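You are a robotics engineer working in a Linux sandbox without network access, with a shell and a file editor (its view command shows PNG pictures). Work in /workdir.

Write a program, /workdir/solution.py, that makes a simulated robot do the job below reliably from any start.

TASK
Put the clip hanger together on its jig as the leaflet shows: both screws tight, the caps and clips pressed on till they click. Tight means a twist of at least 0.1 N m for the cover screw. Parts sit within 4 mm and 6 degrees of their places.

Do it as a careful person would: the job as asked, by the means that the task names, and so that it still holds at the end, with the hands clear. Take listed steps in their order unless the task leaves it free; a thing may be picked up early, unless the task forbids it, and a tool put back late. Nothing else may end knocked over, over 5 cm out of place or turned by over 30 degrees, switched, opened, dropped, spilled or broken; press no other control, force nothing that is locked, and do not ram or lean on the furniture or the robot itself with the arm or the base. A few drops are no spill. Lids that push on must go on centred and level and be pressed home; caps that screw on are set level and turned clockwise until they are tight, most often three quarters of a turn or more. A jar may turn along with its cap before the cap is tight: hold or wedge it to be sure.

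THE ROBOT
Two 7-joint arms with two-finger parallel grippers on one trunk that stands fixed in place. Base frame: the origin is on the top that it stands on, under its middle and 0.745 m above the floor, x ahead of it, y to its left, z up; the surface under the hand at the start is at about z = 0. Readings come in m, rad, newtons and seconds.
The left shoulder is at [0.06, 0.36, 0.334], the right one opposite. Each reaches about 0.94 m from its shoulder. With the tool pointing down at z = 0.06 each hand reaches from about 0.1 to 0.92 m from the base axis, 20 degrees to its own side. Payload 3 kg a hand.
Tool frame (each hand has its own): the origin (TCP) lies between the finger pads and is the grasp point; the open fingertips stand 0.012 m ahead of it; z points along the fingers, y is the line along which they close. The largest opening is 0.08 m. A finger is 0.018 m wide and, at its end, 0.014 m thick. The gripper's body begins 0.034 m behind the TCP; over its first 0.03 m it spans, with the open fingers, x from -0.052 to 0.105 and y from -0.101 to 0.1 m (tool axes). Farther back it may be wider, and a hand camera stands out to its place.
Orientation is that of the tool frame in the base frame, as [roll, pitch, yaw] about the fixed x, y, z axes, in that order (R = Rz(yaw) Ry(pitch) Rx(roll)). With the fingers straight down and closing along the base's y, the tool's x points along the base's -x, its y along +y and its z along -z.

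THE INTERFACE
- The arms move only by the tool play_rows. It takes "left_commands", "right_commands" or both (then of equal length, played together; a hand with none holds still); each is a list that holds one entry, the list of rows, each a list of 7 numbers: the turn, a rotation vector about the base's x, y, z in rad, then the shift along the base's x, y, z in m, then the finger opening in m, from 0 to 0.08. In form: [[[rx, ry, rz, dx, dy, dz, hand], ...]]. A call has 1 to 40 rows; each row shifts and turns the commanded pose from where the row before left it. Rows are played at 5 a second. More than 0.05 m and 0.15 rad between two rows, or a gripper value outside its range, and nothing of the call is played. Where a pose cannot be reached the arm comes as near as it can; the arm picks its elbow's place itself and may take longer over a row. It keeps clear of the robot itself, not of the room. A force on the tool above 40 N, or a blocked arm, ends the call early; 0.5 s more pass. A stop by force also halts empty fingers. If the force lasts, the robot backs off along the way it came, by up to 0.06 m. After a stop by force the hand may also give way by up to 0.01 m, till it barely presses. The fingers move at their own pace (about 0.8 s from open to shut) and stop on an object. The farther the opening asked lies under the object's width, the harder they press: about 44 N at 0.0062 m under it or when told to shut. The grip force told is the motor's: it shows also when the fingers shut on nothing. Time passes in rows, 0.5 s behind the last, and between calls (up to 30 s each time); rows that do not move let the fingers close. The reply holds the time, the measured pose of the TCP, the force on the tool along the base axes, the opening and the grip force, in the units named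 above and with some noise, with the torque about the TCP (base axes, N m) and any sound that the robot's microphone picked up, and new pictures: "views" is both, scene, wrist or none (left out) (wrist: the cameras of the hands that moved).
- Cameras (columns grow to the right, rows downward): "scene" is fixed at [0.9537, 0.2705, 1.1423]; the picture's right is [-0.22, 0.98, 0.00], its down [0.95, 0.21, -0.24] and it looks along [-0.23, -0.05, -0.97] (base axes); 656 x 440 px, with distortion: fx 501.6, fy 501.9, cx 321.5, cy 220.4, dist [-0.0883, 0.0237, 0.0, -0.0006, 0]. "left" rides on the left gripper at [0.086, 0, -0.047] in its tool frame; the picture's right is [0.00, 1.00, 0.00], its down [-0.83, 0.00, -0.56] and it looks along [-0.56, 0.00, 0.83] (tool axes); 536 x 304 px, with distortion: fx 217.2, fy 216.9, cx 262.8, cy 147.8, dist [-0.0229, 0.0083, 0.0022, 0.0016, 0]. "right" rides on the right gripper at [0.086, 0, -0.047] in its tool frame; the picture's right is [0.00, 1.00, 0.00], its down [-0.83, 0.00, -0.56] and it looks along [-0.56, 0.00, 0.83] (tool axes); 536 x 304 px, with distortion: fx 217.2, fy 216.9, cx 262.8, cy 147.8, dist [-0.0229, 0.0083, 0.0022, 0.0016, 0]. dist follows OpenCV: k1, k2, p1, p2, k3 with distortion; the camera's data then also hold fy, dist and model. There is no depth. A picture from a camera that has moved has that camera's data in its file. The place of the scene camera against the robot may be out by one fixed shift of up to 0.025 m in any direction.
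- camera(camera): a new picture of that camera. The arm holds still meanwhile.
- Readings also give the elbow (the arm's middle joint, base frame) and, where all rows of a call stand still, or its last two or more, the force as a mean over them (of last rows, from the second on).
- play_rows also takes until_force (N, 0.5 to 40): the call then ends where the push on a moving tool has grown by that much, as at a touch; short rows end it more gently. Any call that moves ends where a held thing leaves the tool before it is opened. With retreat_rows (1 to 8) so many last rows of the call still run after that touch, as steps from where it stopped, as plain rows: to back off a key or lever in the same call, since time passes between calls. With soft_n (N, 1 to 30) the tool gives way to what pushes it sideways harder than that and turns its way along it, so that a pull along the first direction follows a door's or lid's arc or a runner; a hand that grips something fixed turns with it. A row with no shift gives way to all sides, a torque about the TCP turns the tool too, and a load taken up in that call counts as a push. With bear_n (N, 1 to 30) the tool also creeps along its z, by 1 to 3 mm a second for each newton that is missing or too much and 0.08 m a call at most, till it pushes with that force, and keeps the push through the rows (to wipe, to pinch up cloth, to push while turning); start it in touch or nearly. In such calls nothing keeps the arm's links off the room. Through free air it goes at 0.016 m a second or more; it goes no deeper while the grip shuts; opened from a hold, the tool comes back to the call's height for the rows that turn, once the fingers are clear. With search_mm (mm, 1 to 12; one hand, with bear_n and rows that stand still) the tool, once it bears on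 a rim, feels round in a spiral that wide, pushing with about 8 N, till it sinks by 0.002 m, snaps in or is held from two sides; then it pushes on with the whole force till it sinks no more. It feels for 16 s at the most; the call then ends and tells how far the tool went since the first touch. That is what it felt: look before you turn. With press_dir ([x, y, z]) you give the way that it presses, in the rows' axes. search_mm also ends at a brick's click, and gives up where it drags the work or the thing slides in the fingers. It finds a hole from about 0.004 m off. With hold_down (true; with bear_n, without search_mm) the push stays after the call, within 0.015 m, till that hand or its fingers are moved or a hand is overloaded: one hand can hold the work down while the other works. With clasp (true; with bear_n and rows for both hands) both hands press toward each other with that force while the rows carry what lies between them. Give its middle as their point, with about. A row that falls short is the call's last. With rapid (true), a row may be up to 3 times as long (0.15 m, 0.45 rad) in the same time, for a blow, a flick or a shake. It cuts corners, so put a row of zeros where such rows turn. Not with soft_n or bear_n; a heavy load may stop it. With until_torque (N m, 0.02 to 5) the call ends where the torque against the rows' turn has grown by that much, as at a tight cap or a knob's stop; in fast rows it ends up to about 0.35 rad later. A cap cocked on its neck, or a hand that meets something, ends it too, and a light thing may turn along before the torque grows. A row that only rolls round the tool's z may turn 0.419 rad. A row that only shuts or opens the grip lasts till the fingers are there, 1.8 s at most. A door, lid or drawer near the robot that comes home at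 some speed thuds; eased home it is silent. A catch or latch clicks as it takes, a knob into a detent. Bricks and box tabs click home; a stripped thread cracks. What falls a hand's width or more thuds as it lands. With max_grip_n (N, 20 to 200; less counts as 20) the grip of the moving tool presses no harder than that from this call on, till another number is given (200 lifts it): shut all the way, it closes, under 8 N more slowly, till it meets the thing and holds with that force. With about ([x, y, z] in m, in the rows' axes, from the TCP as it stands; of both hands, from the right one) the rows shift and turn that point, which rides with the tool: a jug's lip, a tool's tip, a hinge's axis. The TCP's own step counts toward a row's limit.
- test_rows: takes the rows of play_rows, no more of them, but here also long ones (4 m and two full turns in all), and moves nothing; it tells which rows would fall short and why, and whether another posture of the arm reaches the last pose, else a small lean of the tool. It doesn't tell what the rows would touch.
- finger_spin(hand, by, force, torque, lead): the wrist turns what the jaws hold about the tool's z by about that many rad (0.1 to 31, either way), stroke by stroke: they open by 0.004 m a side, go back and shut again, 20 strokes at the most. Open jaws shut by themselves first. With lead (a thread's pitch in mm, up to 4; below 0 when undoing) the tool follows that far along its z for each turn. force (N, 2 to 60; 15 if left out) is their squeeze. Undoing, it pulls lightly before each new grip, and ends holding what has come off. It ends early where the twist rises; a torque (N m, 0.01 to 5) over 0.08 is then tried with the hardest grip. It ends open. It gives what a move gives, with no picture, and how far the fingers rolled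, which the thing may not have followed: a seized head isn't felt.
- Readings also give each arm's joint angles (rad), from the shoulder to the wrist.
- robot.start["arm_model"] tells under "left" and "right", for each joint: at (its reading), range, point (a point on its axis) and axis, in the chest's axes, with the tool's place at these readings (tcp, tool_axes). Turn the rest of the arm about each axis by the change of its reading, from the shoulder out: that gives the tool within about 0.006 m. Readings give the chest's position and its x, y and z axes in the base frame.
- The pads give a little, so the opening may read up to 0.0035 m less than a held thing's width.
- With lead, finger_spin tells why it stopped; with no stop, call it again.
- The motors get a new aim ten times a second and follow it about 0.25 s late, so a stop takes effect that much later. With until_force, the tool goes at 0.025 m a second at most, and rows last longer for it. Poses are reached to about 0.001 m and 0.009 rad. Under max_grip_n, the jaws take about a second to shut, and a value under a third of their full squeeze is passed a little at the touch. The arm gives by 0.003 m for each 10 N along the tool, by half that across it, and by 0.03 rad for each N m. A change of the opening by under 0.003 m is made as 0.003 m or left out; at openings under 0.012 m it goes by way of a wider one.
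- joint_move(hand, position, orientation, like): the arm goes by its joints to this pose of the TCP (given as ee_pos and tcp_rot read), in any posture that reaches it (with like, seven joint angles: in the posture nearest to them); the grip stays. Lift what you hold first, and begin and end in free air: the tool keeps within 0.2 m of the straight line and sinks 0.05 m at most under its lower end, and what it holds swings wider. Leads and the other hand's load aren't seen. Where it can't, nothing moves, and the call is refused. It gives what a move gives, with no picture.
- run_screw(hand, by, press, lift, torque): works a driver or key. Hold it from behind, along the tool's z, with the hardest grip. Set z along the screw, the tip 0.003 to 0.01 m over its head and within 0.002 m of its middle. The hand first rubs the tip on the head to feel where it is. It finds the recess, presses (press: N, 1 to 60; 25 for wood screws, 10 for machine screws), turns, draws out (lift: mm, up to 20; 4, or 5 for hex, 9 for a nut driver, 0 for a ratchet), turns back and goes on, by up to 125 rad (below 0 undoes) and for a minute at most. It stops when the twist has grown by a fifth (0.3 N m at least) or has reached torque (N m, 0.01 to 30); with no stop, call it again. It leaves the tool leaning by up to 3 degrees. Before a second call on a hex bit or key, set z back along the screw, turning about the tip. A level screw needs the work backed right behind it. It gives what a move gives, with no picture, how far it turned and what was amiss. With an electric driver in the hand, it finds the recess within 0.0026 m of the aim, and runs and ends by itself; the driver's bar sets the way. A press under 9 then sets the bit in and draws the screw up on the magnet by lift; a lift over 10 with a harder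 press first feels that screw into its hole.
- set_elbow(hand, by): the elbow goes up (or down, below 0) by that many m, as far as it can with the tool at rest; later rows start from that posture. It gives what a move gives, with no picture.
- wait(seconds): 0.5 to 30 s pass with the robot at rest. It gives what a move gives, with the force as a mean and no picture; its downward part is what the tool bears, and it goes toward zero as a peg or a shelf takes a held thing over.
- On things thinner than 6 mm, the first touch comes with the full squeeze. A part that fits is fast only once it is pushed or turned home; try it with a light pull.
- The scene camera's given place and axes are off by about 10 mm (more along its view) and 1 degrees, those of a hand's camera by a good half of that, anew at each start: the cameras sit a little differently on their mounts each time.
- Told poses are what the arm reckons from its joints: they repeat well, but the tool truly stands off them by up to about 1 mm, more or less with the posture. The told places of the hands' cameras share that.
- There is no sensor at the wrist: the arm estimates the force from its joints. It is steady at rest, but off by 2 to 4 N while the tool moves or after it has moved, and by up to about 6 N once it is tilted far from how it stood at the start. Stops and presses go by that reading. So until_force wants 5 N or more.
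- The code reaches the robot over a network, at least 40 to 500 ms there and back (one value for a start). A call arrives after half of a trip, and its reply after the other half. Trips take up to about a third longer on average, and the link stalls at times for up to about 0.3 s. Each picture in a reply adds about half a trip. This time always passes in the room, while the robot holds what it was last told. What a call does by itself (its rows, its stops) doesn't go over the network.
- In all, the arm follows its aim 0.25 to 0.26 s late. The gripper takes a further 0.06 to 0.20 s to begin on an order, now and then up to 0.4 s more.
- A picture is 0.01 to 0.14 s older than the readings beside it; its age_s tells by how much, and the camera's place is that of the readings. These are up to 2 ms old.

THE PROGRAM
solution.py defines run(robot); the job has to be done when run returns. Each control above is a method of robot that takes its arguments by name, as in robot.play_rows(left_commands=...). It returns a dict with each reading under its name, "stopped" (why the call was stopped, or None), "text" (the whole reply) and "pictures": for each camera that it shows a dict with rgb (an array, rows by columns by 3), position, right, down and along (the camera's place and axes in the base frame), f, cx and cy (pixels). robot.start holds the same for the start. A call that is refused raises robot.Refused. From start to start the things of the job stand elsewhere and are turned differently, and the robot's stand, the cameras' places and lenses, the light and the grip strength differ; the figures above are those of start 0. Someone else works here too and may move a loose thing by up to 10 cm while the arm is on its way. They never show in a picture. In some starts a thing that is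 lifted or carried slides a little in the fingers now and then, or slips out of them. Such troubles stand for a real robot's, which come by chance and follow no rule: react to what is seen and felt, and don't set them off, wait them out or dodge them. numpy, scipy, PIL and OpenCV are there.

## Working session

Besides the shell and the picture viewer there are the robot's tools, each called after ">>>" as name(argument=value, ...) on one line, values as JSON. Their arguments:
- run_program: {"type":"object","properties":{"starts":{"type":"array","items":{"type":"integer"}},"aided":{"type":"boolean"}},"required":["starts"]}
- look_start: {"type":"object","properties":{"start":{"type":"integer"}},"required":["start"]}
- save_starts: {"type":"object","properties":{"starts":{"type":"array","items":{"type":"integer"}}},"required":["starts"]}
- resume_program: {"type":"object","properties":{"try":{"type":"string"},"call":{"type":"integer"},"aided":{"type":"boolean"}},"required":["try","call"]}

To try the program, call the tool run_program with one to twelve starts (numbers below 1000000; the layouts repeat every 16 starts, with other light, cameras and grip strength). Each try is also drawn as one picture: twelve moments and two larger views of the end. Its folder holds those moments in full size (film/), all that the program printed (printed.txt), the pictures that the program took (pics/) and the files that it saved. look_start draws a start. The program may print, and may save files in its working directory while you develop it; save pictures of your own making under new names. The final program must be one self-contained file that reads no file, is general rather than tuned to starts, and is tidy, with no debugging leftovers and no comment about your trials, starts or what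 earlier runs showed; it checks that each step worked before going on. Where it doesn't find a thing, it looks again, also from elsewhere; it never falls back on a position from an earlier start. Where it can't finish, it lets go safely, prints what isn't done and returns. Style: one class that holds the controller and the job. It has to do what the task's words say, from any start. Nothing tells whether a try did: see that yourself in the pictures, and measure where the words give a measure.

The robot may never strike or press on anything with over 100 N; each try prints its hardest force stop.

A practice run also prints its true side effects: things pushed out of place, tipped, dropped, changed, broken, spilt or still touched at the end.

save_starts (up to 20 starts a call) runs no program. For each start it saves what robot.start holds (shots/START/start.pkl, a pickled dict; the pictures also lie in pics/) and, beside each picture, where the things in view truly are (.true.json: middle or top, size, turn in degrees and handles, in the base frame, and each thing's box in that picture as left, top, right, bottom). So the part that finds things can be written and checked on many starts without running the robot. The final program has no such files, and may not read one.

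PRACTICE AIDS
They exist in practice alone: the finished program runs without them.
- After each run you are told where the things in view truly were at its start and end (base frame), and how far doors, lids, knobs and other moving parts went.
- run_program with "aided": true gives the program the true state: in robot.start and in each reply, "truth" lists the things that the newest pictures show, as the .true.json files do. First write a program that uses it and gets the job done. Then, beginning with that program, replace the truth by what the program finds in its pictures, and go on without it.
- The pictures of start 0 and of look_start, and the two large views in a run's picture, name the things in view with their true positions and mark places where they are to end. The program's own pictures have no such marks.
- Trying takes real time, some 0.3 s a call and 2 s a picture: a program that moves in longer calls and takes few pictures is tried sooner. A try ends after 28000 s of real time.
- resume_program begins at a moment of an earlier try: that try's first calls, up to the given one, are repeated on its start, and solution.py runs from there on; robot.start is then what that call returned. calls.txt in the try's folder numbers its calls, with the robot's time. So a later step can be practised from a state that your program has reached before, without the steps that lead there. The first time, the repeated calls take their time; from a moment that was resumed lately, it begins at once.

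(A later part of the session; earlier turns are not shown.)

```bash
cd /workdir && cat src/c_camera.py src/d_vision.py
```

```text
# ---------------------------------------------------------------- pictures

def project(view, points):
    """Pixels of points in the base frame; points behind the camera land far outside the picture."""
    local = (points - view.pose[:3, 3]) @ view.pose[:3, :3]
    depth = np.maximum(local[..., 2], 1.0)
    flat = local[..., :2] / depth[..., None]
    inner = flat / np.maximum(norm(flat, axis=-1, keepdims=True) / 1.5, 1)
    x, y = inner[..., 0], inner[..., 1]
    k1, k2, p1, p2, k3 = view.lens
    r = x * x + y * y
    scale = r * (k1 + r * (k2 + r * k3))
    bend = x * scale + 2 * p1 * x * y + p2 * (r + 2 * x * x), y * scale + p1 * (r + 2 * y * y) + 2 * p2 * x * y
    pixels = (flat + np.stack(bend, -1)) * view.matrix.diagonal()[:2] + view.matrix[:2, 2]
    return np.where(local[..., 2:] > 1.0, pixels, -1e4)


def shadow(view, prism):
    """The outline in the picture of that part of a convex body which lies in front of the camera."""
    depth = (prism - view.pose[:3, 3]) @ view.pose[:3, 2] - 5
    front, back = np.flatnonzero(depth > 0), np.flatnonzero(depth <= 0)
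    cuts = [prism[a] + (prism[b] - prism[a]) * depth[a] / (depth[a] - depth[b]) for a in front for b in back]
    if not len(front):
        return np.full((1, 1, 2), -999, np.int32)
    return cv2.convexHull(project(view, np.vstack([prism[front]] + cuts)).round().astype(np.int32))


def ground(view, pixels, z):
    """Where the rays through pixels meet the level plane at height z."""
    flat = cv2.undistortPoints(np.asarray(pixels, float).reshape(-1, 1, 2), view.matrix, view.lens)[:, 0]
    rays = np.c_[flat, np.ones(len(flat))] @ view.pose[:3, :3].T
    return view.pose[:3, 3] + rays * ((z - view.pose[2, 3]) / np.minimum(rays[:, 2:], -1e-3))


def sample(image, pixels, smooth=cv2.INTER_LINEAR):
    """The image's values at an array of pixels of any shape; zero outside the image."""
    pixels = np.asarray(pixels, np.float32)
    values = cv2.remap(image, pixels.reshape(-1, pixels.shape[-2], 2), None, smooth)
    return values.reshape(pixels.shape[:-1] + image.shape[2:])


def ramp(values, low, high):
    return np.clip((values - low) / (high - low), 0, 1)


RED = np.float32([1, 0, 0])
YELLOW = np.float32([0.7, 0.7, -1.4])
TINTS = {"bar": np.float32([2, -2, 0])}


def colours(rgb, cast):
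    """Maps from 0 to 1 of the work's colours in a picture with this colour cast."""
    rgb = cv2.GaussianBlur(rgb, (0, 0), 0.7) + 4
    warm = np.log(rgb[..., 0] / rgb[..., 1]) - cast[0]
    yellow = np.log(rgb[..., 1] / rgb[..., 2]) - cast[1]
    light = rgb.mean(2)
    warm = np.maximum(warm, 0.19 * ramp(rgb[..., 0], 240, 255) * ramp(yellow, 0.15, 0.3) - (rgb[..., 0] < 240))
    brass = ramp(yellow - 2 * warm + ramp(rgb[..., 1], 220, 245), 0.12, 0.26) * ramp(warm, -0.1, -0.04)
    brass *= ramp(yellow, 0.2, 0.35) * ramp(light, 25, 40)
    brown = ramp(1.2 * warm - yellow, -0.06, 0.03)
    wood = np.float32(ramp(warm, 0.04, 0.11) * ramp(yellow, 0.14, 0.26) * ramp(light, 25, 45) * (1 - brown))
    maps = {"green": ramp(-warm, 0.08, 0.16) * ramp(yellow, 0.03, 0.1) * ramp(light, 15, 25),
            "wood": wood * (1 - brass),
            "brass": brass,
            "wire": cv2.morphologyEx(wood, cv2.MORPH_TOPHAT, np.ones((7, 7))),
            "brown": brown * ramp(warm, 0.1, 0.22) * ramp(-warm, -0.8, -0.65),
            "red": ramp(warm - yellow, 0.3, 0.45) * ramp(light, 15, 25),
            "print": ramp(-warm, 0.0, 0.06) * ramp(yellow, 0.04, 0.1),
            "grey": ramp(-np.hypot(warm, yellow), -0.16, -0.08)}
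    return {name: np.float32(image) for name, image in maps.items()}


def cast_of(rgb):
    """The colour cast of a picture, from its greyest pixels."""
    rgb = cv2.blur(rgb, (3, 3)).reshape(-1, 3) + 4
    chroma = -np.diff(np.log(rgb[(rgb.mean(1) > 55) & (rgb.mean(1) < 200)]))
    cast = np.zeros(2)
    for reach in (0.22, 0.12, 0.06):
        cast = np.median(chroma[norm(chroma - cast, axis=1) < reach], axis=0)
    return cast


def masked(view, things, margin):
    """The view without the pixels that show these things, or lie within about margin mm of them."""
    clear = view.clear.copy()
    for thing in things:
        distance = norm(apply(thing.pose, thing.model.middle) - view.pose[:3, 3])
        grown = min(int(2 * margin * view.matrix[0, 0] / distance), 60)
        for prism in thing.model.prisms:
            hull = shadow(view, apply(thing.pose, prism))
            cv2.fillConvexPoly(clear, hull, 0)
            cv2.polylines(clear, [hull], True, 0, grown + 1)
    return SimpleNamespace(**{**vars(view), "clear": clear})


def plane(centre, reach, cell, z):
    """A square grid of points on the level plane at height z; x grows with the column and y with the row."""
    steps = np.arange(-reach, reach + cell, cell)
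    return np.stack(np.broadcast_arrays(centre[0] + steps[None], centre[1] + steps[:, None], z), -1)


def match(flat, template, grid, yaws):
    """Slides and turns a template over a map on a grid; returns the best score and its pose."""
    middle = (len(template) - 1) / 2
    trials = []
    for yaw in yaws:
        turned = cv2.warpAffine(template, cv2.getRotationMatrix2D((middle, middle), -yaw, 1), template.shape)
        _, score, _, (column, row) = cv2.minMaxLoc(cv2.filter2D(flat, -1, turned, borderType=cv2.BORDER_CONSTANT))
        trials.append((score, frame(*grid[row, column, :2], 0, yaw)))
    return best_of(trials)


def stencil(outlines, cell, band=6.0, slack=2.0):
    """A template that is positive inside the outlines and negative in a band around them; a perfect fit gives 1."""
    fine = cell / 3
    half = 3 * int((max(norm(outline, axis=1).max() for outline in outlines) + slack + band) / cell + 2) + 1
    inside = np.zeros((2 * half + 1,) * 2, np.uint8)
    for outline in outlines:
        cv2.fillPoly(inside, [np.round((np.array(outline) / fine + half) * 16).astype(np.int32)], 1, shift=4)
    away = ndimage.distance_transform_edt(1 - inside) * fine
    around = (away > slack) & (away <= slack + band)
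    weights = np.float32(0.5 * inside / inside.sum() - 0.5 * around / around.sum())
    return 9 * cv2.resize(weights, None, fx=1 / 3, fy=1 / 3, interpolation=cv2.INTER_AREA)


def evidence(view, kind):
    return np.minimum(sum(view.maps[colour] for colour in MODELS[kind].colours), 1)


def mosaic(views, images, grid):
    """The images laid out on the grid; where they overlap, the one that looks straight down counts most."""
    total, weights = 0, 1e-9
    for view, image in zip(views, images):
        pixels = project(view, grid)
        steepness = (view.pose[2, 3] / norm(grid - view.pose[:3, 3], axis=2)) ** 8
        weight = np.float32(steepness * (sample(view.clear, pixels) > 0.99))
        total, weights = total + weight * sample(image, pixels), weights + weight
    return np.float32(total / weights)


def gradient(image):
    return np.dstack([cv2.Scharr(np.float32(image), -1, *axis) / 32 for axis in ((1, 0), (0, 1))])


def slopes(rgb, clear):
    """The direction in which a picture gets darker, fading out where it is nearly even."""
    field = -gradient(cv2.GaussianBlur(np.log(rgb[..., 2] + rgb[..., 0] + 20), (0, 0), 0.9))
    return np.float32(field / np.hypot(norm(field, axis=2), 0.04)[..., None] * clear[..., None])


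def spot_colour(views, kind, centre, reach, floor, cell, yaws=None):
    """The likeliest pose of a part that lies at the height floor, by its colour, after its score."""
    part = MODELS[kind]
    images = [2 * evidence(view, kind) - 1 for view in views]
    grid = plane(centre, reach + part.size / 2, cell, floor)
    flat = np.minimum(*(mosaic(views, images, grid + (0, 0, z)) for z in part.levels))
    template = stencil([np.array(outline) - part.middle[:2] for outline in part.face], cell)
    if yaws is None:
        yaws = np.linspace(0, part.turn, int(part.turn * part.size / cell / 200) + 1, endpoint=False)
    score, pose = match(flat, template, grid, yaws)
    return score, pose @ shift(*-part.middle[:2], floor)


def spot_clip(view, centre, reach, floor):
    """The likeliest pose of a clip, by how much darker it gets all round its grey top, after its score."""
    part, cell = MODELS["clip"], 1.25
    grid = plane(centre, reach + part.size / 2, cell, floor + part.levels[1])
    pixels = project(view, grid)
    grey = cv2.dilate(sample(view.maps["grey"], pixels), np.ones((3, 3)))
    seen = cv2.erode(np.float32(sample(view.clear, pixels) > 0.99), np.ones((5, 5)))
    field = slopes(np.abs(sample(view.rgb, pixels)), seen * grey)
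    outflow = gradient(field[..., 0])[..., 0] + gradient(field[..., 1])[..., 1]
    outline = np.array(part.face[0]) - part.middle[:2]
    inside = np.maximum(stencil([outline], cell), 0)
    template = inside / inside.max() * cell / cv2.arcLength(np.float32(outline), True)
    score, pose = match(outflow, template, grid, range(0, 180, 5))
    return score, pose @ shift(*-part.middle[:2], floor)


def spot_screw(view, centre, reach, floor):
    """The likeliest place of a screw, as a small grey speck on a bright ground, after its score."""
    grid = plane(centre, reach + 20, 1.0, floor + 6)
    pixels = project(view, grid)
    seen = np.float32(sample(view.clear, pixels) > 0.99)
    rgb, grey = sample(view.rgb, pixels), cv2.dilate(sample(view.maps["grey"], pixels), np.ones((5, 5)))
    bright = max(np.percentile(view.rgb[..., 2], 75), 50)
    field = gradient(cv2.GaussianBlur(rgb[..., 2] / bright, (0, 0), 1.0))
    x, y = np.moveaxis(field, 2, 0) * cv2.erode(seen, np.ones((7, 7))) * grey
    a, b, c = (cv2.GaussianBlur(product, (0, 0), 4.0) for product in (x * x, x * y, y * y))
    strength = np.sqrt(np.maximum((a + c) / 2 - np.hypot((a - c) / 2, b), 0))
    lit = cv2.blur((rgb.max(2) > 0.45 * bright) * seen, (41, 41)) / np.maximum(cv2.blur(seen, (41, 41)), 0.1)
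    _, score, _, (column, row) = cv2.minMaxLoc(strength * ramp(lit, 0.45, 0.6))
    return 10 * score, shift(*grid[row, column, :2], floor) @ LYING


def silhouette(view, part, pose):
    """Edge samples, in the part's frame, along its outline as the camera sees it."""
    eye = apply(inv(pose), view.pose[:3, 3])
    hulls, samples = [], []
    for prism in part.prisms:
        pixels = np.float32(project(view, apply(pose, prism)))
        ring = cv2.convexHull(pixels, returnPoints=False).ravel()
        hulls.append(pixels[ring])
        for a, b in zip(ring, np.roll(ring, -1)):
            tangent = unit(prism[b] - prism[a])
            normal = unit(np.cross(tangent, prism[a] - eye))
            normal *= np.sign(normal @ (prism[a] - prism.mean(0)))
            count = min(round(norm(pixels[b] - pixels[a]) / 4 + 0.2), 40)
            samples += [[*(prism[a] + (k + 0.5) / count * (prism[b] - prism[a])), *normal, *tangent] for k in range(count)]
    samples = np.array(samples).reshape(-1, 9)
    beside = project(view, apply(pose, samples[:, :3] + 0.8 * samples[:, 3:6]))
    return samples[[all(cv2.pointPolygonTest(hull, tuple(pixel), False) < 0 for hull in hulls) for pixel in beside]]


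def flanks(view, part, pose):
    """Edge samples, in the part's frame, along both sides of its rods as the camera sees them."""
    eye = apply(inv(pose), view.pose[:3, 3])
    samples = []
    for a, b, radius in part.rods:
        along = unit(np.subtract(b, a))
        for point in np.linspace(a, b, max(int(norm(np.subtract(b, a)) / 4), 2) + 2)[1:-1]:
            normal = unit(np.cross(along, point - eye))
            samples += [[*(point + side * radius * normal), *(side * normal), *along] for side in (-1, 1)]
    return np.array(samples)


def layers_of(view, kind, pose):
    """What fit needs to find a part in a view."""
    part = MODELS[kind]
    layers = [(view, view.rgb @ TINTS.get(kind, RED), part.edges)]
    return layers + [(view, view.rgb @ YELLOW, flanks(view, part, pose))] if part.rods else layers


def traced(view, edges, pose):
    """The pixels of edge samples, with the directions along the edge and outward across it."""
    pixels, ahead, outside = (project(view, apply(pose, edges[:, :3] + step))
                              for step in (0, 0.2 * edges[:, 6:], 0.2 * edges[:, 3:6]))
    along = unit(ahead - pixels)
    across = along[:, ::-1] * [1, -1]
    return pixels, along, across * np.sign(((outside - pixels) * across).sum(1))[:, None]


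def search(views, edges, poses, reach, step):
    """Tries the poses at level shifts up to reach; returns the one whose edges show best."""
    offsets = plane((0, 0), reach, step, 0).reshape(-1, 3)
    fields = [slopes(view.rgb, view.clear) for view in views]
    trials = []
    for pose in poses:
        scores = np.zeros(len(offsets))
        for view, field in zip(views, fields):
            pixels = project(view, apply(pose, edges[:, :3]) + offsets[:, None])
            scores += (sample(field, pixels) * traced(view, edges, pose)[2]).sum((1, 2))
        trials.append((scores.max(), shift(*offsets[scores.argmax()]) @ pose))
    return best_of(trials)[1]


def find_edges(view, image, edges, pose, reach):
    """Seeks each edge sample, bright inside and dark outside, within reach pixels along its normal.

    Returns the pixels found, the normals in the picture, the contrast and whether the sample is in sight.
    """
    pixels, along, across = traced(view, edges, pose)
    steps = np.arange(-reach - 0.75, reach + 0.76, 0.25)
    line = pixels[:, None] + steps[:, None] * across[:, None]
    profile = sum(sample(image, line + side * along[:, None], cv2.INTER_CUBIC) for side in (-0.7, 0, 0.7)) / 3
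    fall = profile[:, :-4] - profile[:, 4:]
    peaks = np.where((fall[:, 1:-1] >= fall[:, :-2]) & (fall[:, 1:-1] >= fall[:, 2:]), fall[:, 1:-1], 0)
    index = (peaks * (1 - 0.4 * (steps[3:-3] / reach) ** 2)).argmax(1)
    rows = np.arange(len(edges))
    before, top, after = (fall[rows, index + k] for k in range(3))
    offset = steps[3:-3][index] + np.clip(0.125 * (before - after) / np.minimum(before - 2 * top + after, -1e-6),
                                          -0.25, 0.25)
    seen = sample(view.clear, line).min(1) > 0.99
    return pixels + offset[:, None] * across, across, peaks[rows, index] * seen, seen


def misfit(view, edges, pose, found):
    """How many pixels each edge that was found lies from where the pose puts it."""
    pixels, across, contrast, _ = found
    return ((project(view, apply(pose, edges[:, :3])) - pixels) * across).sum(1)[contrast > 4]


def fit(layers, pose, spread, reaches):
    """Refines a pose by edges; layers holds triples of a view, an image of it and the edge samples to seek there.

    spread tells how far each of the pose's six numbers may be off, along the thing's own axes.
    Returns the pose and the share of the edges in sight that agree with it.
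    """
    spread = np.array(spread, float)
    x = np.zeros(6)
    for reach in reaches:
        found = [find_edges(view, image, edges, pose @ nudge(np.eye(4), x), reach) for view, image, edges in layers]

        def residuals(x):
            trial = pose @ nudge(np.eye(4), x)
            return np.concatenate([misfit(view, edges, trial, each) for (view, _, edges), each in zip(layers, found)]
                                  + [x / spread])

        x = least_squares(residuals, x, loss="cauchy", f_scale=0.25 * max(reach, 2), x_scale=spread, max_nfev=10).x
    errors = np.abs(residuals(x)[:-6])
    return pose @ nudge(np.eye(4), x), ramp(-errors, -1.3, -0.3).sum() / max(sum(seen.sum() for *_, seen in found), 8)


def calibrate(views, guesses, rough):
    """Fits the camera's error on its mount and the jig's place to pictures of the jig's blocks."""
    edges = MODELS["jig"].edges
    spread = np.array([6, 6, 10, 1, 1, 1, 20, 20, 5.0])
    found = []
    for view, guess in zip(views, guesses):
        own, _ = fit([(view, view.rgb @ RED, edges)], guess, (30, 30, 10, 3, 3, 5), (5, 3, 2, 1.5))
        found.append(find_edges(view, view.rgb @ RED, edges, own, 1.5))

    def jig_at(x):
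        return rough @ frame(x[6], x[7], 0, x[8])

    def residuals(x):
        for view in views:
            view.pose = view.told @ nudge(np.eye(4), x[:6])
        return np.concatenate([misfit(view, edges, jig_at(x), each) for view, each in zip(views, found)]
                              + [0.5 * x / spread])

    x = np.zeros(9)
    for loss in ("linear", "soft_l1"):
        x = least_squares(residuals, x, loss=loss, f_scale=0.3, x_scale=spread).x
    return nudge(np.eye(4), x[:6]), jig_at(x), np.median(np.abs(residuals(x)))


def find_leaflet(views, jig):
    """Finds the leaflet on its stand, somewhere behind the jig, by the green panels on its paper."""
    spots = np.array([(u, v) for u in range(-203, 204, 14) for v in range(4, 270, 12)], float)
    inside = np.any([[cv2.pointPolygonTest(np.float32(panel), tuple(spot), False) > 0 for spot in spots]
                     for panel in PANELS], axis=0)
    weights = np.where(inside, 1 / inside.sum(), -1 / (~inside).sum())
    face = np.c_[spots[:, 0], spots[:, 1] * 0.5, 6 + spots[:, 1] * 0.866]
    maps = [cv2.GaussianBlur(view.maps["print"] * view.clear, (0, 0), 1.5) for view in views]
    best = jig @ shift(0, 270)
    for reach, step, turn in ((360, 12, 6), (18, 4, 1.5), (6, 2, 0.5)):
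        steps = np.arange(-reach, reach + 1, step)
        offsets = np.array([(x, y, 0) for x in steps for y in steps if abs(y) < 200], float)
        trials = []
        for yaw in turn * np.arange(-6, 7):
            points = apply(best, offsets[:, None] + apply(spin(z=yaw), face))
            scores = sum(sample(image, project(view, points)) @ weights for view, image in zip(views, maps))
            trials.append((scores.max(), best @ frame(*offsets[scores.argmax()], yaw)))
        score, best = best_of(trials)
    return score, best


def spot(views, kind, centre, reach, floor):
    """The likeliest pose of a part within reach of the centre, after its score."""
    if MODELS[kind].colours:
        cell = np.clip(reach / 200, 1.0, 3.0) if MODELS[kind].size < 200 else 2.0 + (reach > 200)
        return spot_colour(views, kind, centre, reach, floor, cell)
    finder = spot_clip if kind == "clip" else spot_screw
    return best_of([finder(view, *((centre, reach) if reach < 330 else (view.pose[:2, 3], 330)), floor)
                    for view in views])


def refine(views, kind, pose, spread):
    """A part's exact pose from a rough one, and the share of its edges that agree with it."""
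    part = MODELS[kind]
    share = 0
    if part.colours:
        images = [100 * cv2.GaussianBlur(evidence(view, kind), (0, 0), 0.8) for view in views]
        for reaches in ((9, 6), (4, 2)):
            pose, share = fit([(view, image, silhouette(view, part, pose)) for view, image in zip(views, images)],
                              pose, spread, reaches)
    if part.edges is not None:
        pose, share = fit([layer for view in views for layer in layers_of(view, kind, pose)], pose, spread, (4, 2.5, 1.5))
    return pose, share


def detail(image):
    return cv2.GaussianBlur(image, (0, 0), 1.6) - cv2.GaussianBlur(image, (0, 0), 4.6)


def screw_likeness(flat, ray, pose):
    """How much each place of a map, half a mm to a cell, looks like a bright screw in its own dark shade."""
    half = 32

    def drawn(prisms):
        mask = np.zeros((2 * half + 1,) * 2, np.uint8)
        for points in (apply(pose, prism) for prism in prisms):
            outline = points[:, :2] - (points[:, 2:] - LYING_AXIS) * ray[:2] / ray[2]
            cv2.fillConvexPoly(mask, cv2.convexHull(np.int32(16 * (2 * outline + half))), 1, shift=4)
        return mask

    body = drawn(MODELS["screw"].prisms)
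    recess = drawn([[(x, y, 15) for x, y in disc(0, 0, 9)]] if ray @ pose[:3, 2] < 0 else [])
    window = np.float32(cv2.distanceTransform(1 - body, cv2.DIST_L2, 5) < 8)
    template = detail(np.float32(ramp(cv2.distanceTransform(body, cv2.DIST_L2, 5), 0.6, 4.2) * (1 - recess / 2))) * window
    energy = cv2.matchTemplate(flat * flat, window, cv2.TM_CCORR) + 0.05 * window.sum()
    return cv2.matchTemplate(flat, template / norm(template), cv2.TM_CCORR) / np.sqrt(energy)


def refine_screw(views, middle, floor, rest):
    """The pose of a screw that rests so near the middle, after how well it matches."""
    grid = plane(middle, 25, 0.5, floor + LYING_AXIS + 1.6)
    rays = [np.r_[middle[:2], floor + LYING_AXIS] - view.pose[:3, 3] for view in views]
    flats = []
    for view in views:
        pixels = project(view, grid)
        flat = detail(np.log(sample(view.rgb, pixels, cv2.INTER_CUBIC).mean(2).clip(0) + 20)) * sample(view.clear, pixels)
        flats.append(flat / np.hypot(flat, 0.08))
    yaw = 0
    for changes in [[0]] if rest is UPENDED else [range(0, 360, 12), range(-9, 10, 3)]:
        trials = []
        for change in changes:
            pose = spin(z=yaw + change) @ rest
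            likeness = np.mean([screw_likeness(flat, ray, pose) for flat, ray in zip(flats, rays)], axis=0)
            _, score, _, (column, row) = cv2.minMaxLoc(likeness)
            trials.append((score, grid[row + 32, column + 32, :2], yaw + change))
        score, place, yaw = best_of(trials)
    return score, frame(*place, floor, yaw) @ rest


def patch(view, pose, points):
    """The picture's brightness at points in a thing's frame, and whether nearly all of them are in sight."""
    pixels = project(view, apply(pose, points))
    return sample(view.rgb, pixels, cv2.INTER_CUBIC).mean(-1).clip(0) + 5, sample(view.clear, pixels).mean() > 0.9


def darkness(views, pose):
    """How dark a brass plate is where the cover has its outer holes and the yoke has pins, from 0 to 1."""
    trials = [(-np.inf, 0)]
    for view in views:
        patches = [patch(view, pose, plane((x, 0), 7, 0.5, 4)) for x in (-46, 46)]
        if all(seen for _, seen in patches):
            trials.append((-norm(view.pose[:3, 3] - pose[:3, 3]),
                           1 - np.mean([np.percentile(light, 3) / np.median(light) for light, _ in patches])))
    return best_of(trials)[1]


def jaw_sign(view, pose):
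    """Above zero if a clip has its jaw where its pose puts it, below zero if at the other end.

    The jaw's half is the shorter one, and from the side it shows a dark band over a bright line.
    """
    eye = apply(inv(pose), view.pose[:3, 3])
    rises = []
    for low in (-37, -5):
        light, seen = patch(view, pose, np.array([[(np.sign(eye[0]) * 12, low + y, z) for y in range(23)]
                                                  for z in np.arange(12, 0, -0.5)]))
        profile = np.log(np.median(light, axis=1))
        rises.append((profile - np.minimum.accumulate(profile)).max() if seen else np.nan)
    offsets = np.linspace(-3, 3, 61)
    light, seen = patch(view, pose, np.array([[(x, y - 10, 14) for x in range(-8, 9)] for y in offsets]))
    groove = offsets[ndimage.gaussian_filter1d(light.mean(1), 4).argmin()] * seen
    aside = abs(eye[0]) > 12 + eye[2] / 5
    return aside * np.nan_to_num(rises[0] - rises[1]) - 0.5 * groove * (abs(groove) < 2.5)
```

```bash
cd /workdir && cat src/g_survey.py src/h_pick.py
```

```text
    # ------------------------------------------------------------ finding things

    def park(self, hand):
        if norm(gap(self.aim[hand], PARKS[hand])[:3]) > 30:
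            self.travel(hand, PARKS[hand])

    def look(self, hand, point, distance, yaw, pitch=20.0):
        """A list with the hand's view of the point; it is empty if the point can't be looked at."""
        self.park(OTHER[hand])
        if not self.held[hand]:
            self.opening[hand] = WIDE
        pose = self.viewpoint(hand, point, distance, yaw, pitch)
        if pose is None:
            return []
        self.travel(hand, pose)
        return [self.snap(hand)]

    def look_on_jig(self, hand, x, y, distance, yaw=0.0, pitch=20.0, z=PLATE_TOP):
        return self.look(hand, apply(self.jig.pose, (x, y, z)), distance, yaw_of(self.jig.pose) - 90 + yaw, pitch)

    @staticmethod
    def spot_jig(view, rough, turns=(0,)):
        """The jig's pose in a view, after its score; an uncalibrated camera may put it above or under the table."""
        yaws = [yaw_of(rough) + turn + change for turn in turns for change in range(-4, 5, 2)]
        return best_of([spot_colour([view], "jig", rough[:2, 3], 40, z, 2.0, yaws) for z in range(-36, 37, 6)])

    def find_jig(self):
        """Finds the jig by its green plate, and which way it faces by its blocks; returns the views taken."""
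        _, plate = best_of([spot_colour([self.view(camera, picture)], "plate", (550, 0), 600, 0, 3.0)
                            for camera, picture in self.reply["pictures"].items()])
        for x, y in [plate[:2, 3]] + [(x, y) for y in (100, 400, -150) for x in (650, 400)]:
            for view in self.look("left", (x, y, 0), 370, 0, 25):
                _, plate = spot_colour([view], "plate", (x, y), 300, 0, 3.0)
                score, pose = self.spot_jig(view, plate, (0, 180))
                if score > 0.4:
                    self.jig = self.thing("jig", frame(*pose[:2, 3], 0, yaw_of(pose)))
                    self.things.append(self.jig)
                    return [view]
        raise RuntimeError("the jig was not found")

    def note_tall_things(self, views):
        """Notes where the leaflet and the screwdriver stand, so that the hands can go low."""
        self.things = [thing for thing in self.things if thing.kind not in ("leaflet", "screwdriver")]
        for view in views:
            view.pose = view.told @ self.mount[view.camera]
        score, pose = find_leaflet([masked(view, [self.jig], 15) for view in views], self.jig.pose)
        if score > 0.1:
            self.things.append(self.thing("leaflet", pose))
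        score, pose = best_of([spot([view], "screwdriver", view.pose[:2, 3], 450, 0) for view in views])
        if score > 0.33:
            self.things.append(self.thing("screwdriver", pose))
        self.ceiling = 0.0

    def calibrate(self, hand):
        """Measures how the hand's camera sits on its mount, from pictures of the jig."""
        if hand == "left":
            plan = [(0, 0, 230, 0, 30), (110, -20, 150, 0, 20), (-110, -20, 150, 0, 20), (-60, 0, 170, -80, 30),
                    (0, 0, 170, -170, 5), (60, 0, 170, 80, 0), (0, 0, 120, -10, 0)]
        else:
            plan = [(-70, 0, 230, 0, 10), (-130, -20, 150, 0, 10), (20, 0, 150, 0, 10), (-70, 0, 170, -60, 0),
                    (-70, 0, 170, 100, 25), (-70, 0, 170, 190, 25), (-50, 0, 130, 40, 0)]
        for turn in (0, 20, -20):
            views = [view for x, y, distance, yaw, pitch in plan
                     for view in self.look_on_jig(hand, x, y, distance, yaw + turn, pitch)]
            guesses = [self.spot_jig(view, self.jig.pose)[1] for view in views]
            mount, pose, error = calibrate(views, guesses, self.jig.pose)
            if error < 0.6:
                self.mount[hand] = mount
                return pose
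        raise RuntimeError(f"the {hand} camera could not be calibrated")

    def prepare(self):
        """Finds the jig, calibrates the cameras and finds all that lies round the jig."""
        views = self.find_jig()
        for hand, side in zip(HANDS, (1, -1)):
            views += self.look_on_jig(hand, side * 420, 100, 370, 0, 25)
            views += self.look_on_jig(hand, side * 120, 250, 350, 180, 10, z=80)
        self.note_tall_things(views)
        self.calibrate("right")
        self.jig.pose = self.calibrate("left")
        self.note_tall_things(views)
        self.survey()

    def hide_others(self, view, kind, thing=None, work=True):
        """The view without the known things that could be taken for a part of this kind, the work included or not."""
        grounds = [] if "wood" in MODELS[kind].colours else ["board"]
        others = [other for other in self.things if other is not thing and other.kind not in grounds + ["jig"]
                  and (work or not other.fitted or other.kind == kind)]
        if kind in ("board", "left arm", "right arm"):
            return masked(masked(view, others, 2), [SimpleNamespace(pose=self.jig.pose, model=MODELS["blocks"])], 2)
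        if kind in ("screw", "clip"):
            return masked(masked(view, others, 6), [SimpleNamespace(pose=self.jig.pose, model=MODELS["blocks"])], 3)
        return masked(view, others, 2)

    def floors(self, kind, pose, doubt=0.0):
        """The heights on which a part may lie there: those of the table, the board, the jig's plate or the work."""
        points = np.vstack([apply(pose, MODELS[kind].skin) + (x, y, 0) for x, y in arc(0, 0, doubt, range(0, 360, 90))])
        heights = self.height_at(self.heights([thing for thing in self.things if thing.kind in ("jig", "board")]), points)
        floors = {0.0 if height < 4 else 8.0 if height < 10 or 16.9 < height < 19 else PLATE_TOP for height in heights}
        floors |= set(self.height_at(self.heights([thing for thing in self.things if thing.fitted]), points).round()) - {0}
        return sorted(floors | {18.0} if 8 in floors and kind in ("cover", "yoke") else floors)

    def seek(self, views, kind, centre, reach, thing=None, work=True):
        """The rough pose of the thing, or of another part of its kind than those known, or None."""
        views = [self.hide_others(view, kind, thing, work) for view in views]
        if not views:
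            return None
        score, pose = spot(views, kind, centre, reach, 0 if thing is None else min(thing.pose[2, 3], 18 if work else 45))
        if kind != "board":
            middle = apply(pose, MODELS[kind].middle)
            score, pose = best_of([spot(views, kind, middle, 15, floor) for floor in self.floors(kind, pose)])
        return pose if score > SURE.get(kind, 0.52) else None

    def note_board(self, views):
        pose = self.seek(views, "board", self.jig.pose[:2, 3], 620)
        if pose is not None:
            views = [view for view in views if norm(view.pose[:2, 3] - pose[:2, 3]) < 260]
            poses = [pose @ spin(z=turn + change) for turn in (0, 180) for change in (-1.5, 0, 1.5)]
            pose = search(views, MODELS["board"].edges, poses, 6, 1.0)
            self.things.append(self.thing("board", refine(views, "board", pose, LEVEL)[0]))

    def note_parts(self, views):
        for index, kind in enumerate(PARTS):
            if sum(thing.kind == kind for thing in self.things) > PARTS[:index].count(kind):
                continue
            pose = self.seek(views, kind, self.jig.pose[:2, 3], 620)
            if pose is not None:
                self.things.append(self.thing(kind, pose))
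        plates = sorted((thing for thing in self.things if thing.kind in ("cover", "yoke") and not thing.fitted),
                        key=lambda thing: darkness(views, thing.pose))
        if len(plates) == 2:
            for thing, kind in zip(plates, ("yoke", "cover")):
                thing.kind, thing.model = kind, MODELS[kind]

    def survey(self, decoys=()):
        """Looks the table over, from other sides if need be, till every loose part is found; decoys count last."""
        for shifted, yaw in ((0, 0), (70, 50), (-70, -50)):
            views = [view for hand, side in zip(HANDS, (1, -1))
                     for x, y in ((140, -140), (140, 70), (140, 280), (430, 280), (430, 70), (430, -140))
                     for view in self.look_on_jig(hand, side * x + shifted, y + shifted / 2, 270, yaw, z=0)]
            self.things = [thing for thing in self.things if thing.fitted or thing.kind not in PARTS + ["board"]]
            self.note_board(views)
            self.note_parts([masked(view, decoys, 20) for view in views])
            self.note_parts(views)
            if sum(thing.kind in PARTS for thing in self.things) == len(PARTS):
                return

    # ------------------------------------------------------------ taking and carrying

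    def missed(self, pose):
        """How often a grip or a resting place like this one has come to nothing."""
        return sum(norm(gap(pose, miss)[:3]) < 12 and norm(gap(pose, miss)[3:]) < 20 for miss in self.misses)

    def has_room(self, pose, opening, width, relief):
        fingers = np.vstack([self.fingers(opening), self.fingers(width)])
        return self.depth(relief[2], apply(pose, fingers)) < 0 and self.depth(relief[7], apply(pose, BODY)) < -4

    def can_reach(self, hand, pose, relief):
        return self.is_clear(hand, pose, relief) and self.posture(hand, shift(z=30) @ pose) is not None

    def fitters(self, seats):
        """The hands that reach as far as these seats."""
        return [hand for hand in HANDS if self.distance(hand, seats[0]) < 760]

    def best_seat(self, hand, hold, seats, relief):
        """Of the seats on which the hand can fit a part that it holds so, the easiest for its wrist; or None."""
        seats = sorted(seats, key=lambda seat: abs(self.twist(hand, seat @ hold.pose) - self.bearing(hand, seat)))
        return next((seat for seat in seats if hold.suits and self.distance(hand, seat @ hold.pose) < 770
                     and self.can_reach(hand, seat @ hold.pose, relief)), None)

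    def best_hold(self, thing, seats, hands, relief, direct=False):
        """The best way to take the thing, or None; seat is set if the hand can go on to fit it there."""
        best = None
        for hold in thing.model.holds:
            if best and hold.cost >= best.cost or direct and not hold.suits:
                continue
            pose = thing.pose @ hold.pose
            for hand in hands if self.has_room(pose, hold.opening, hold.width, relief) else ():
                if self.can_reach(hand, pose, relief):
                    seat = self.best_seat(hand, hold, seats, relief)
                    detour = 0 if seat is not None else 4 if hand in self.fitters(seats) else 4.8
                    cost = hold.cost + detour + 1.5 * self.missed(thing.pose @ hold.spot) + self.distance(hand, pose) / 1000
                    if (not best or cost < best.cost) and not (direct and seat is None):
                        best = SimpleNamespace(hand=hand, hold=hold, seat=seat, cost=cost, flipped=self.flipped)
        return best

    def plan(self, thing, seats, hands=HANDS):
        """The best hold with room to spare, else one that only just has room, else one with the wrist flipped."""
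        for flipped, caution in product((False, True), (1, 0)):
            self.flipped = flipped
            plan = self.best_hold(thing, seats, hands, self.relief(thing, caution))
            self.flipped = False
            if plan:
                return plan
        return None

    def measure(self, thing, pose, views):
        """A loose part's exact pose from a rough one, after the share of its edges that agree with it."""
        kind = thing.kind
        views = [self.hide_others(view, kind, thing, False) for view in views]
        if kind == "screw":
            middle = apply(pose, thing.model.middle)
            return best_of([refine_screw(views, middle, floor, rest) for rest in (LYING, PROPPED, UPENDED)
                            for floor in self.floors(kind, shift(*middle), 9)])
        if kind == "cap":
            pose, share = refine(views, kind, pose, LEVEL)
            return share, shift(*pose[:3, 3])
        pose, share = refine(views, kind, pose, FREE)
        floor = min(self.floors(kind, pose), key=lambda floor: abs(floor - pose[2, 3]))
        if kind != "hook" and tilt_of(pose) < (25 if kind == "bar" else 8) and abs(pose[2, 3] - floor) < 6:
            flat, flat_share = refine(views, kind, frame(*pose[:2, 3], floor, yaw_of(pose)), LEVEL)
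            if flat_share > share - 0.1:
                return flat_share, flat
        return share, pose

    def inspect(self, hand, thing):
        """Looks closely at a loose part and notes how it lies; returns the views, none if it isn't there."""
        kind, middle = thing.kind, apply(thing.pose, thing.model.middle)
        yaw, pitch = self.bearing(hand, thing.pose) + 55 * thing.failures, 20
        if kind in ACROSS:
            yaw, pitch = yaw + wrap(2 * (yaw_of(thing.pose) + ACROSS[kind] - yaw)) / 2, 0 if kind == "clip" else 20
        views = self.look(hand, middle, NEAR.get(kind, 130), yaw, pitch)
        if kind == "screw" and views:
            views += self.look(hand, middle, 110, yaw_of(views[0].hand) + (-90 if hand == "left" else 90), 5)
        for work in (True, False) if views else ():
            poses = [pose for pose in (self.seek(views, kind, middle, 60, thing, work), thing.pose) if pose is not None]
            share, pose = best_of([self.measure(thing, pose, views) for pose in poses])
            if share > (0.46 if kind == "screw" else 0.55):
                thing.pose = pose @ frame(0, -20, 0, 180) if kind == "clip" and jaw_sign(views[0], pose) < 0 else pose
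                return views
        return []

    def find_again(self, hand, thing):
        """Seeks a part round the place where it was; returns whether it is found."""
        middle = apply(thing.pose, thing.model.middle)
        for turn in (0, 70):
            views = self.look(hand, middle, 280, self.bearing(hand, thing.pose) + turn)
            pose = self.seek(views, thing.kind, middle, 200, thing)
            if pose is not None:
                thing.pose = pose
                return True
        return False

    def set_fingers(self, hand, opening):
        self.play(hand, [self.aim[hand]], opening)

    def ease(self, hand):
        """Takes the pressure off after a touch."""
        self.move(hand, shift(z=max(self.force(hand)[2], 0) / STIFFNESS) @ self.aim[hand])

    def is_unmoved(self, thing, view):
        if thing.kind == "screw":
            share, pose = self.measure(thing, thing.pose, [view])
            seen, noted = (project(view, apply(each, thing.model.middle)) for each in (pose, thing.pose))
            return share > 0.3 and norm(seen - noted) < 15
        layers = layers_of(self.hide_others(view, thing.kind, thing, False), thing.kind, thing.pose)
        return fit(layers, thing.pose, (2, 2, 1, 1, 1, 1), (6, 3, 1.5))[1] > 0.5

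    def note_held(self, hand, thing, pose):
        """Notes the thing as lying so in the hand's frame, and where it comes from."""
        self.held[hand] = SimpleNamespace(thing=thing, pose=pose, width=self.width(hand), source=self.hand(hand) @ pose)

    def pick(self, hand, thing, hold, views):
        """Grips the thing, if a last look finds it unmoved; returns whether it is in the hand."""
        planned = thing.pose @ hold.pose
        self.travel(hand, shift(z=45) @ planned, hold.opening)
        view = self.snap(hand)
        if not self.is_unmoved(thing, view):
            return False
        _, thing.pose = self.measure(thing, thing.pose, views + [view])
        goal = thing.pose @ hold.pose
        if norm(gap(planned, goal)[3:]) > 15:
            return False
        self.move(hand, shift(z=15 if self.flipped else 30) @ goal)
        if self.move(hand, goal, 4, until_force=8):
            self.ease(hand)
        x, _, z = (inv(goal) @ self.hand(hand))[:3, 3]
        if z < 2.5:
            self.set_fingers(hand, 0)
            if -hold.play - 2 < self.width(hand) - hold.width < hold.play and self.width(hand) > 1.5:
                self.note_held(hand, thing, shift(-x, 0, -z) @ hold.grasp)
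                return True
            self.set_fingers(hand, hold.opening)
        self.move(hand, shift(z=30) @ goal)
        return False

    def pick_flipped(self, hand, thing, hold, views):
        """Picks a thing close to the hand's own shoulder: the wrist swings over where there is most room, and back."""
        heights, above = self.relief()[12], shift(z=45) @ thing.pose @ hold.pose

        def danger(swing):
            shapes = [self.bulk(hand, angles) for angles in swing]
            shapes += [apply(pose, BODY) for pose in self.line(hand, self.links(hand, swing[-1])[0], above)]
            return sum(max(self.depth(heights, points) + 30, 0) for points in shapes)

        swing = min((SWING + (turn, 0, 0, 0, 0, 0, 0) for turn in (0, -0.2, 0.2, -0.4, 0.4, -0.7, -1, -1.3)), key=danger)
        if not self.carry(hand, self.links(hand, swing[0])[0]):
            return False
        self.move_joints(hand, swing[-1])
        self.flipped, entry = True, self.aim[hand]
        self.pick(hand, thing, hold, views)
        for goal in (shift(z=15) @ self.aim[hand], entry, entry):
            with suppress(InterruptedError):
                self.move(hand, goal)
        self.flipped = False
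        for angles in swing[-2:0:-1]:
            with suppress(self.robot.Refused):
                self.move_joints(hand, angles)
        self.move_joints(hand, swing[0])
        return self.held[hand] is not None

    def let_go(self, hand, spare=8.0):
        """Opens the fingers and lifts the hand off."""
        held, self.held[hand] = self.held[hand], None
        held.thing.pose = self.hand(hand) @ held.pose
        self.set_fingers(hand, max(held.width + spare, 14))
        self.move(hand, shift(z=30) @ self.aim[hand], 10)

    def check_hold(self, hand):
        """Breaks off the step if the part has left the hand, and notes it as lying below."""
        held = self.held[hand]
        if held and abs(self.width(hand) - held.width) > min(2.5, held.width / 2):
            self.let_go(hand)
            floor = self.height_at(self.heights(self.work()), apply(held.thing.pose, held.thing.model.middle))
            held.thing.pose = frame(*held.thing.pose[:2, 3], floor, yaw_of(held.thing.pose))
            raise InterruptedError(f"the {held.thing.kind} slipped out")

    def carry(self, hand, goal):
        """Takes the held part to the hand's goal; returns whether it arrived."""
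        return any(not self.travel(hand, goal) for _ in range(3))

    def free_places(self, hand, relief):
        """Poses on and round the jig in which the held part would lie flat and clear, the handiest first."""
        thing, now, grasp = self.held[hand].thing, self.aim[hand], inv(self.held[hand].pose)
        rest = LYING if thing.kind == "screw" else shift(*-thing.model.middle[:2])
        spots = np.array([(x, y, 0) for x in range(-400, 401, 20) for y in range(-130, 211, 20)], float)
        ground, places = np.minimum(self.heights([self.jig]), PLATE_TOP), []
        for yaw in range(0, 360, 30):
            points = spots[:, None] + apply(spin(z=yaw) @ rest, thing.model.skin)
            low = self.height_at(ground, apply(self.jig.pose, points)).min(1)
            high = self.height_at(relief[12], apply(self.jig.pose, points)).max(1)
            inside = np.all(np.abs(points[..., :2] - (0, 40)) < (430, 190), axis=(1, 2))
            free = inside & (low == high)
            for (x, y, _), floor in zip(spots[free], low[free]):
                pose = self.jig.pose @ frame(x, y, floor, yaw) @ rest
                turn = abs(self.twist(hand, pose @ grasp) - self.twist(hand, now))
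                places.append((norm(pose[:2, 3] - thing.pose[:2, 3]) / 100 + turn / 90 + (floor == 0), pose))
        return [pose for _, pose in sorted(places, key=lambda place: place[0])]

    def resting_places(self, hand, seats):
        """Free places from which a hand that reaches the seat can take the held part, if possible so as to suit it."""
        held, relief = self.held[hand], self.relief()
        kind, fitters = held.thing.kind, self.fitters(seats)
        demands = [(True, 12)] * (kind == "screw") + [(True, 3), (False, 3)]
        for (direct, doubt), pose in product(demands, self.free_places(hand, relief)):
            near = [other for other in fitters if self.distance(other, pose) < 730]
            if near and not self.missed(pose) and self.can_reach(hand, pose @ inv(held.pose), relief):
                landings = (self.thing(kind, nudge(pose, (0, 0, 0, 0, 0, turn))) for turn in (0, -doubt, doubt))
                if all(self.best_hold(landing, seats, near, relief, direct) for landing in landings):
                    yield pose

    def put_down(self, hand, pose):
        goal = pose @ inv(self.held[hand].pose)
        if self.carry(hand, shift(z=14) @ goal):
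            if self.move(hand, shift(z=-4) @ goal, 2, until_force=6):
                self.ease(hand)
            self.let_go(hand)

    def ferry(self, hand, seats):
        """Lays the held part down where it can be taken anew, or else where it came from."""
        thing = self.held[hand].thing
        for pose in chain(islice(self.resting_places(hand, seats), 3), [self.held[hand].source]):
            self.misses.append(pose)
            self.put_down(hand, pose)
            if not self.held[hand]:
                return
        raise RuntimeError(f"the {thing.kind} could not be laid down")

    def loose(self, kind):
        return [thing for thing in self.things if thing.kind == kind and not thing.fitted]

    def take(self, kind, seats):
        """Gets a loose part of this kind into a hand that can fit it; returns that hand and its seat.

        What keeps eluding the camera or the fingers may be no such part at all, so another one is sought then.
        """
        decoys = []
        for _ in range(20):
            doubted = [thing for thing in self.loose(kind) if thing.failures >= 4]
            if doubted or not self.loose(kind):
                decoys += doubted
                self.survey(decoys)
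                if not self.loose(kind):
                    raise RuntimeError(f"the {kind} was not found")
            in_the_way = [thing for thing in self.loose(kind) if norm(gap(thing.pose, seats[0])[:2]) < 30]
            plans = [(self.plan(thing, seats), thing) for thing in in_the_way or self.loose(kind)]
            plan, thing = min(plans, key=lambda pair: pair[0].cost if pair[0] else np.inf)
            hand = plan.hand if plan else self.nearest(thing.pose)
            views = self.inspect(hand, thing)
            plan = views and self.plan(thing, seats, [hand])
            if not views:
                thing.failures += 2 if self.find_again(hand, thing) else 4
            elif not plan:
                thing.failures += 1
            elif not (self.pick_flipped if plan.flipped else self.pick)(hand, thing, plan.hold, views):
                thing.failures += 1
                self.misses.append(thing.pose @ plan.hold.spot)
            else:
                thing.failures = 0
                if plan.seat is not None:
                    return hand, plan.seat
                self.ferry(hand, seats)
        raise RuntimeError(f"the {kind} could not be taken")
```

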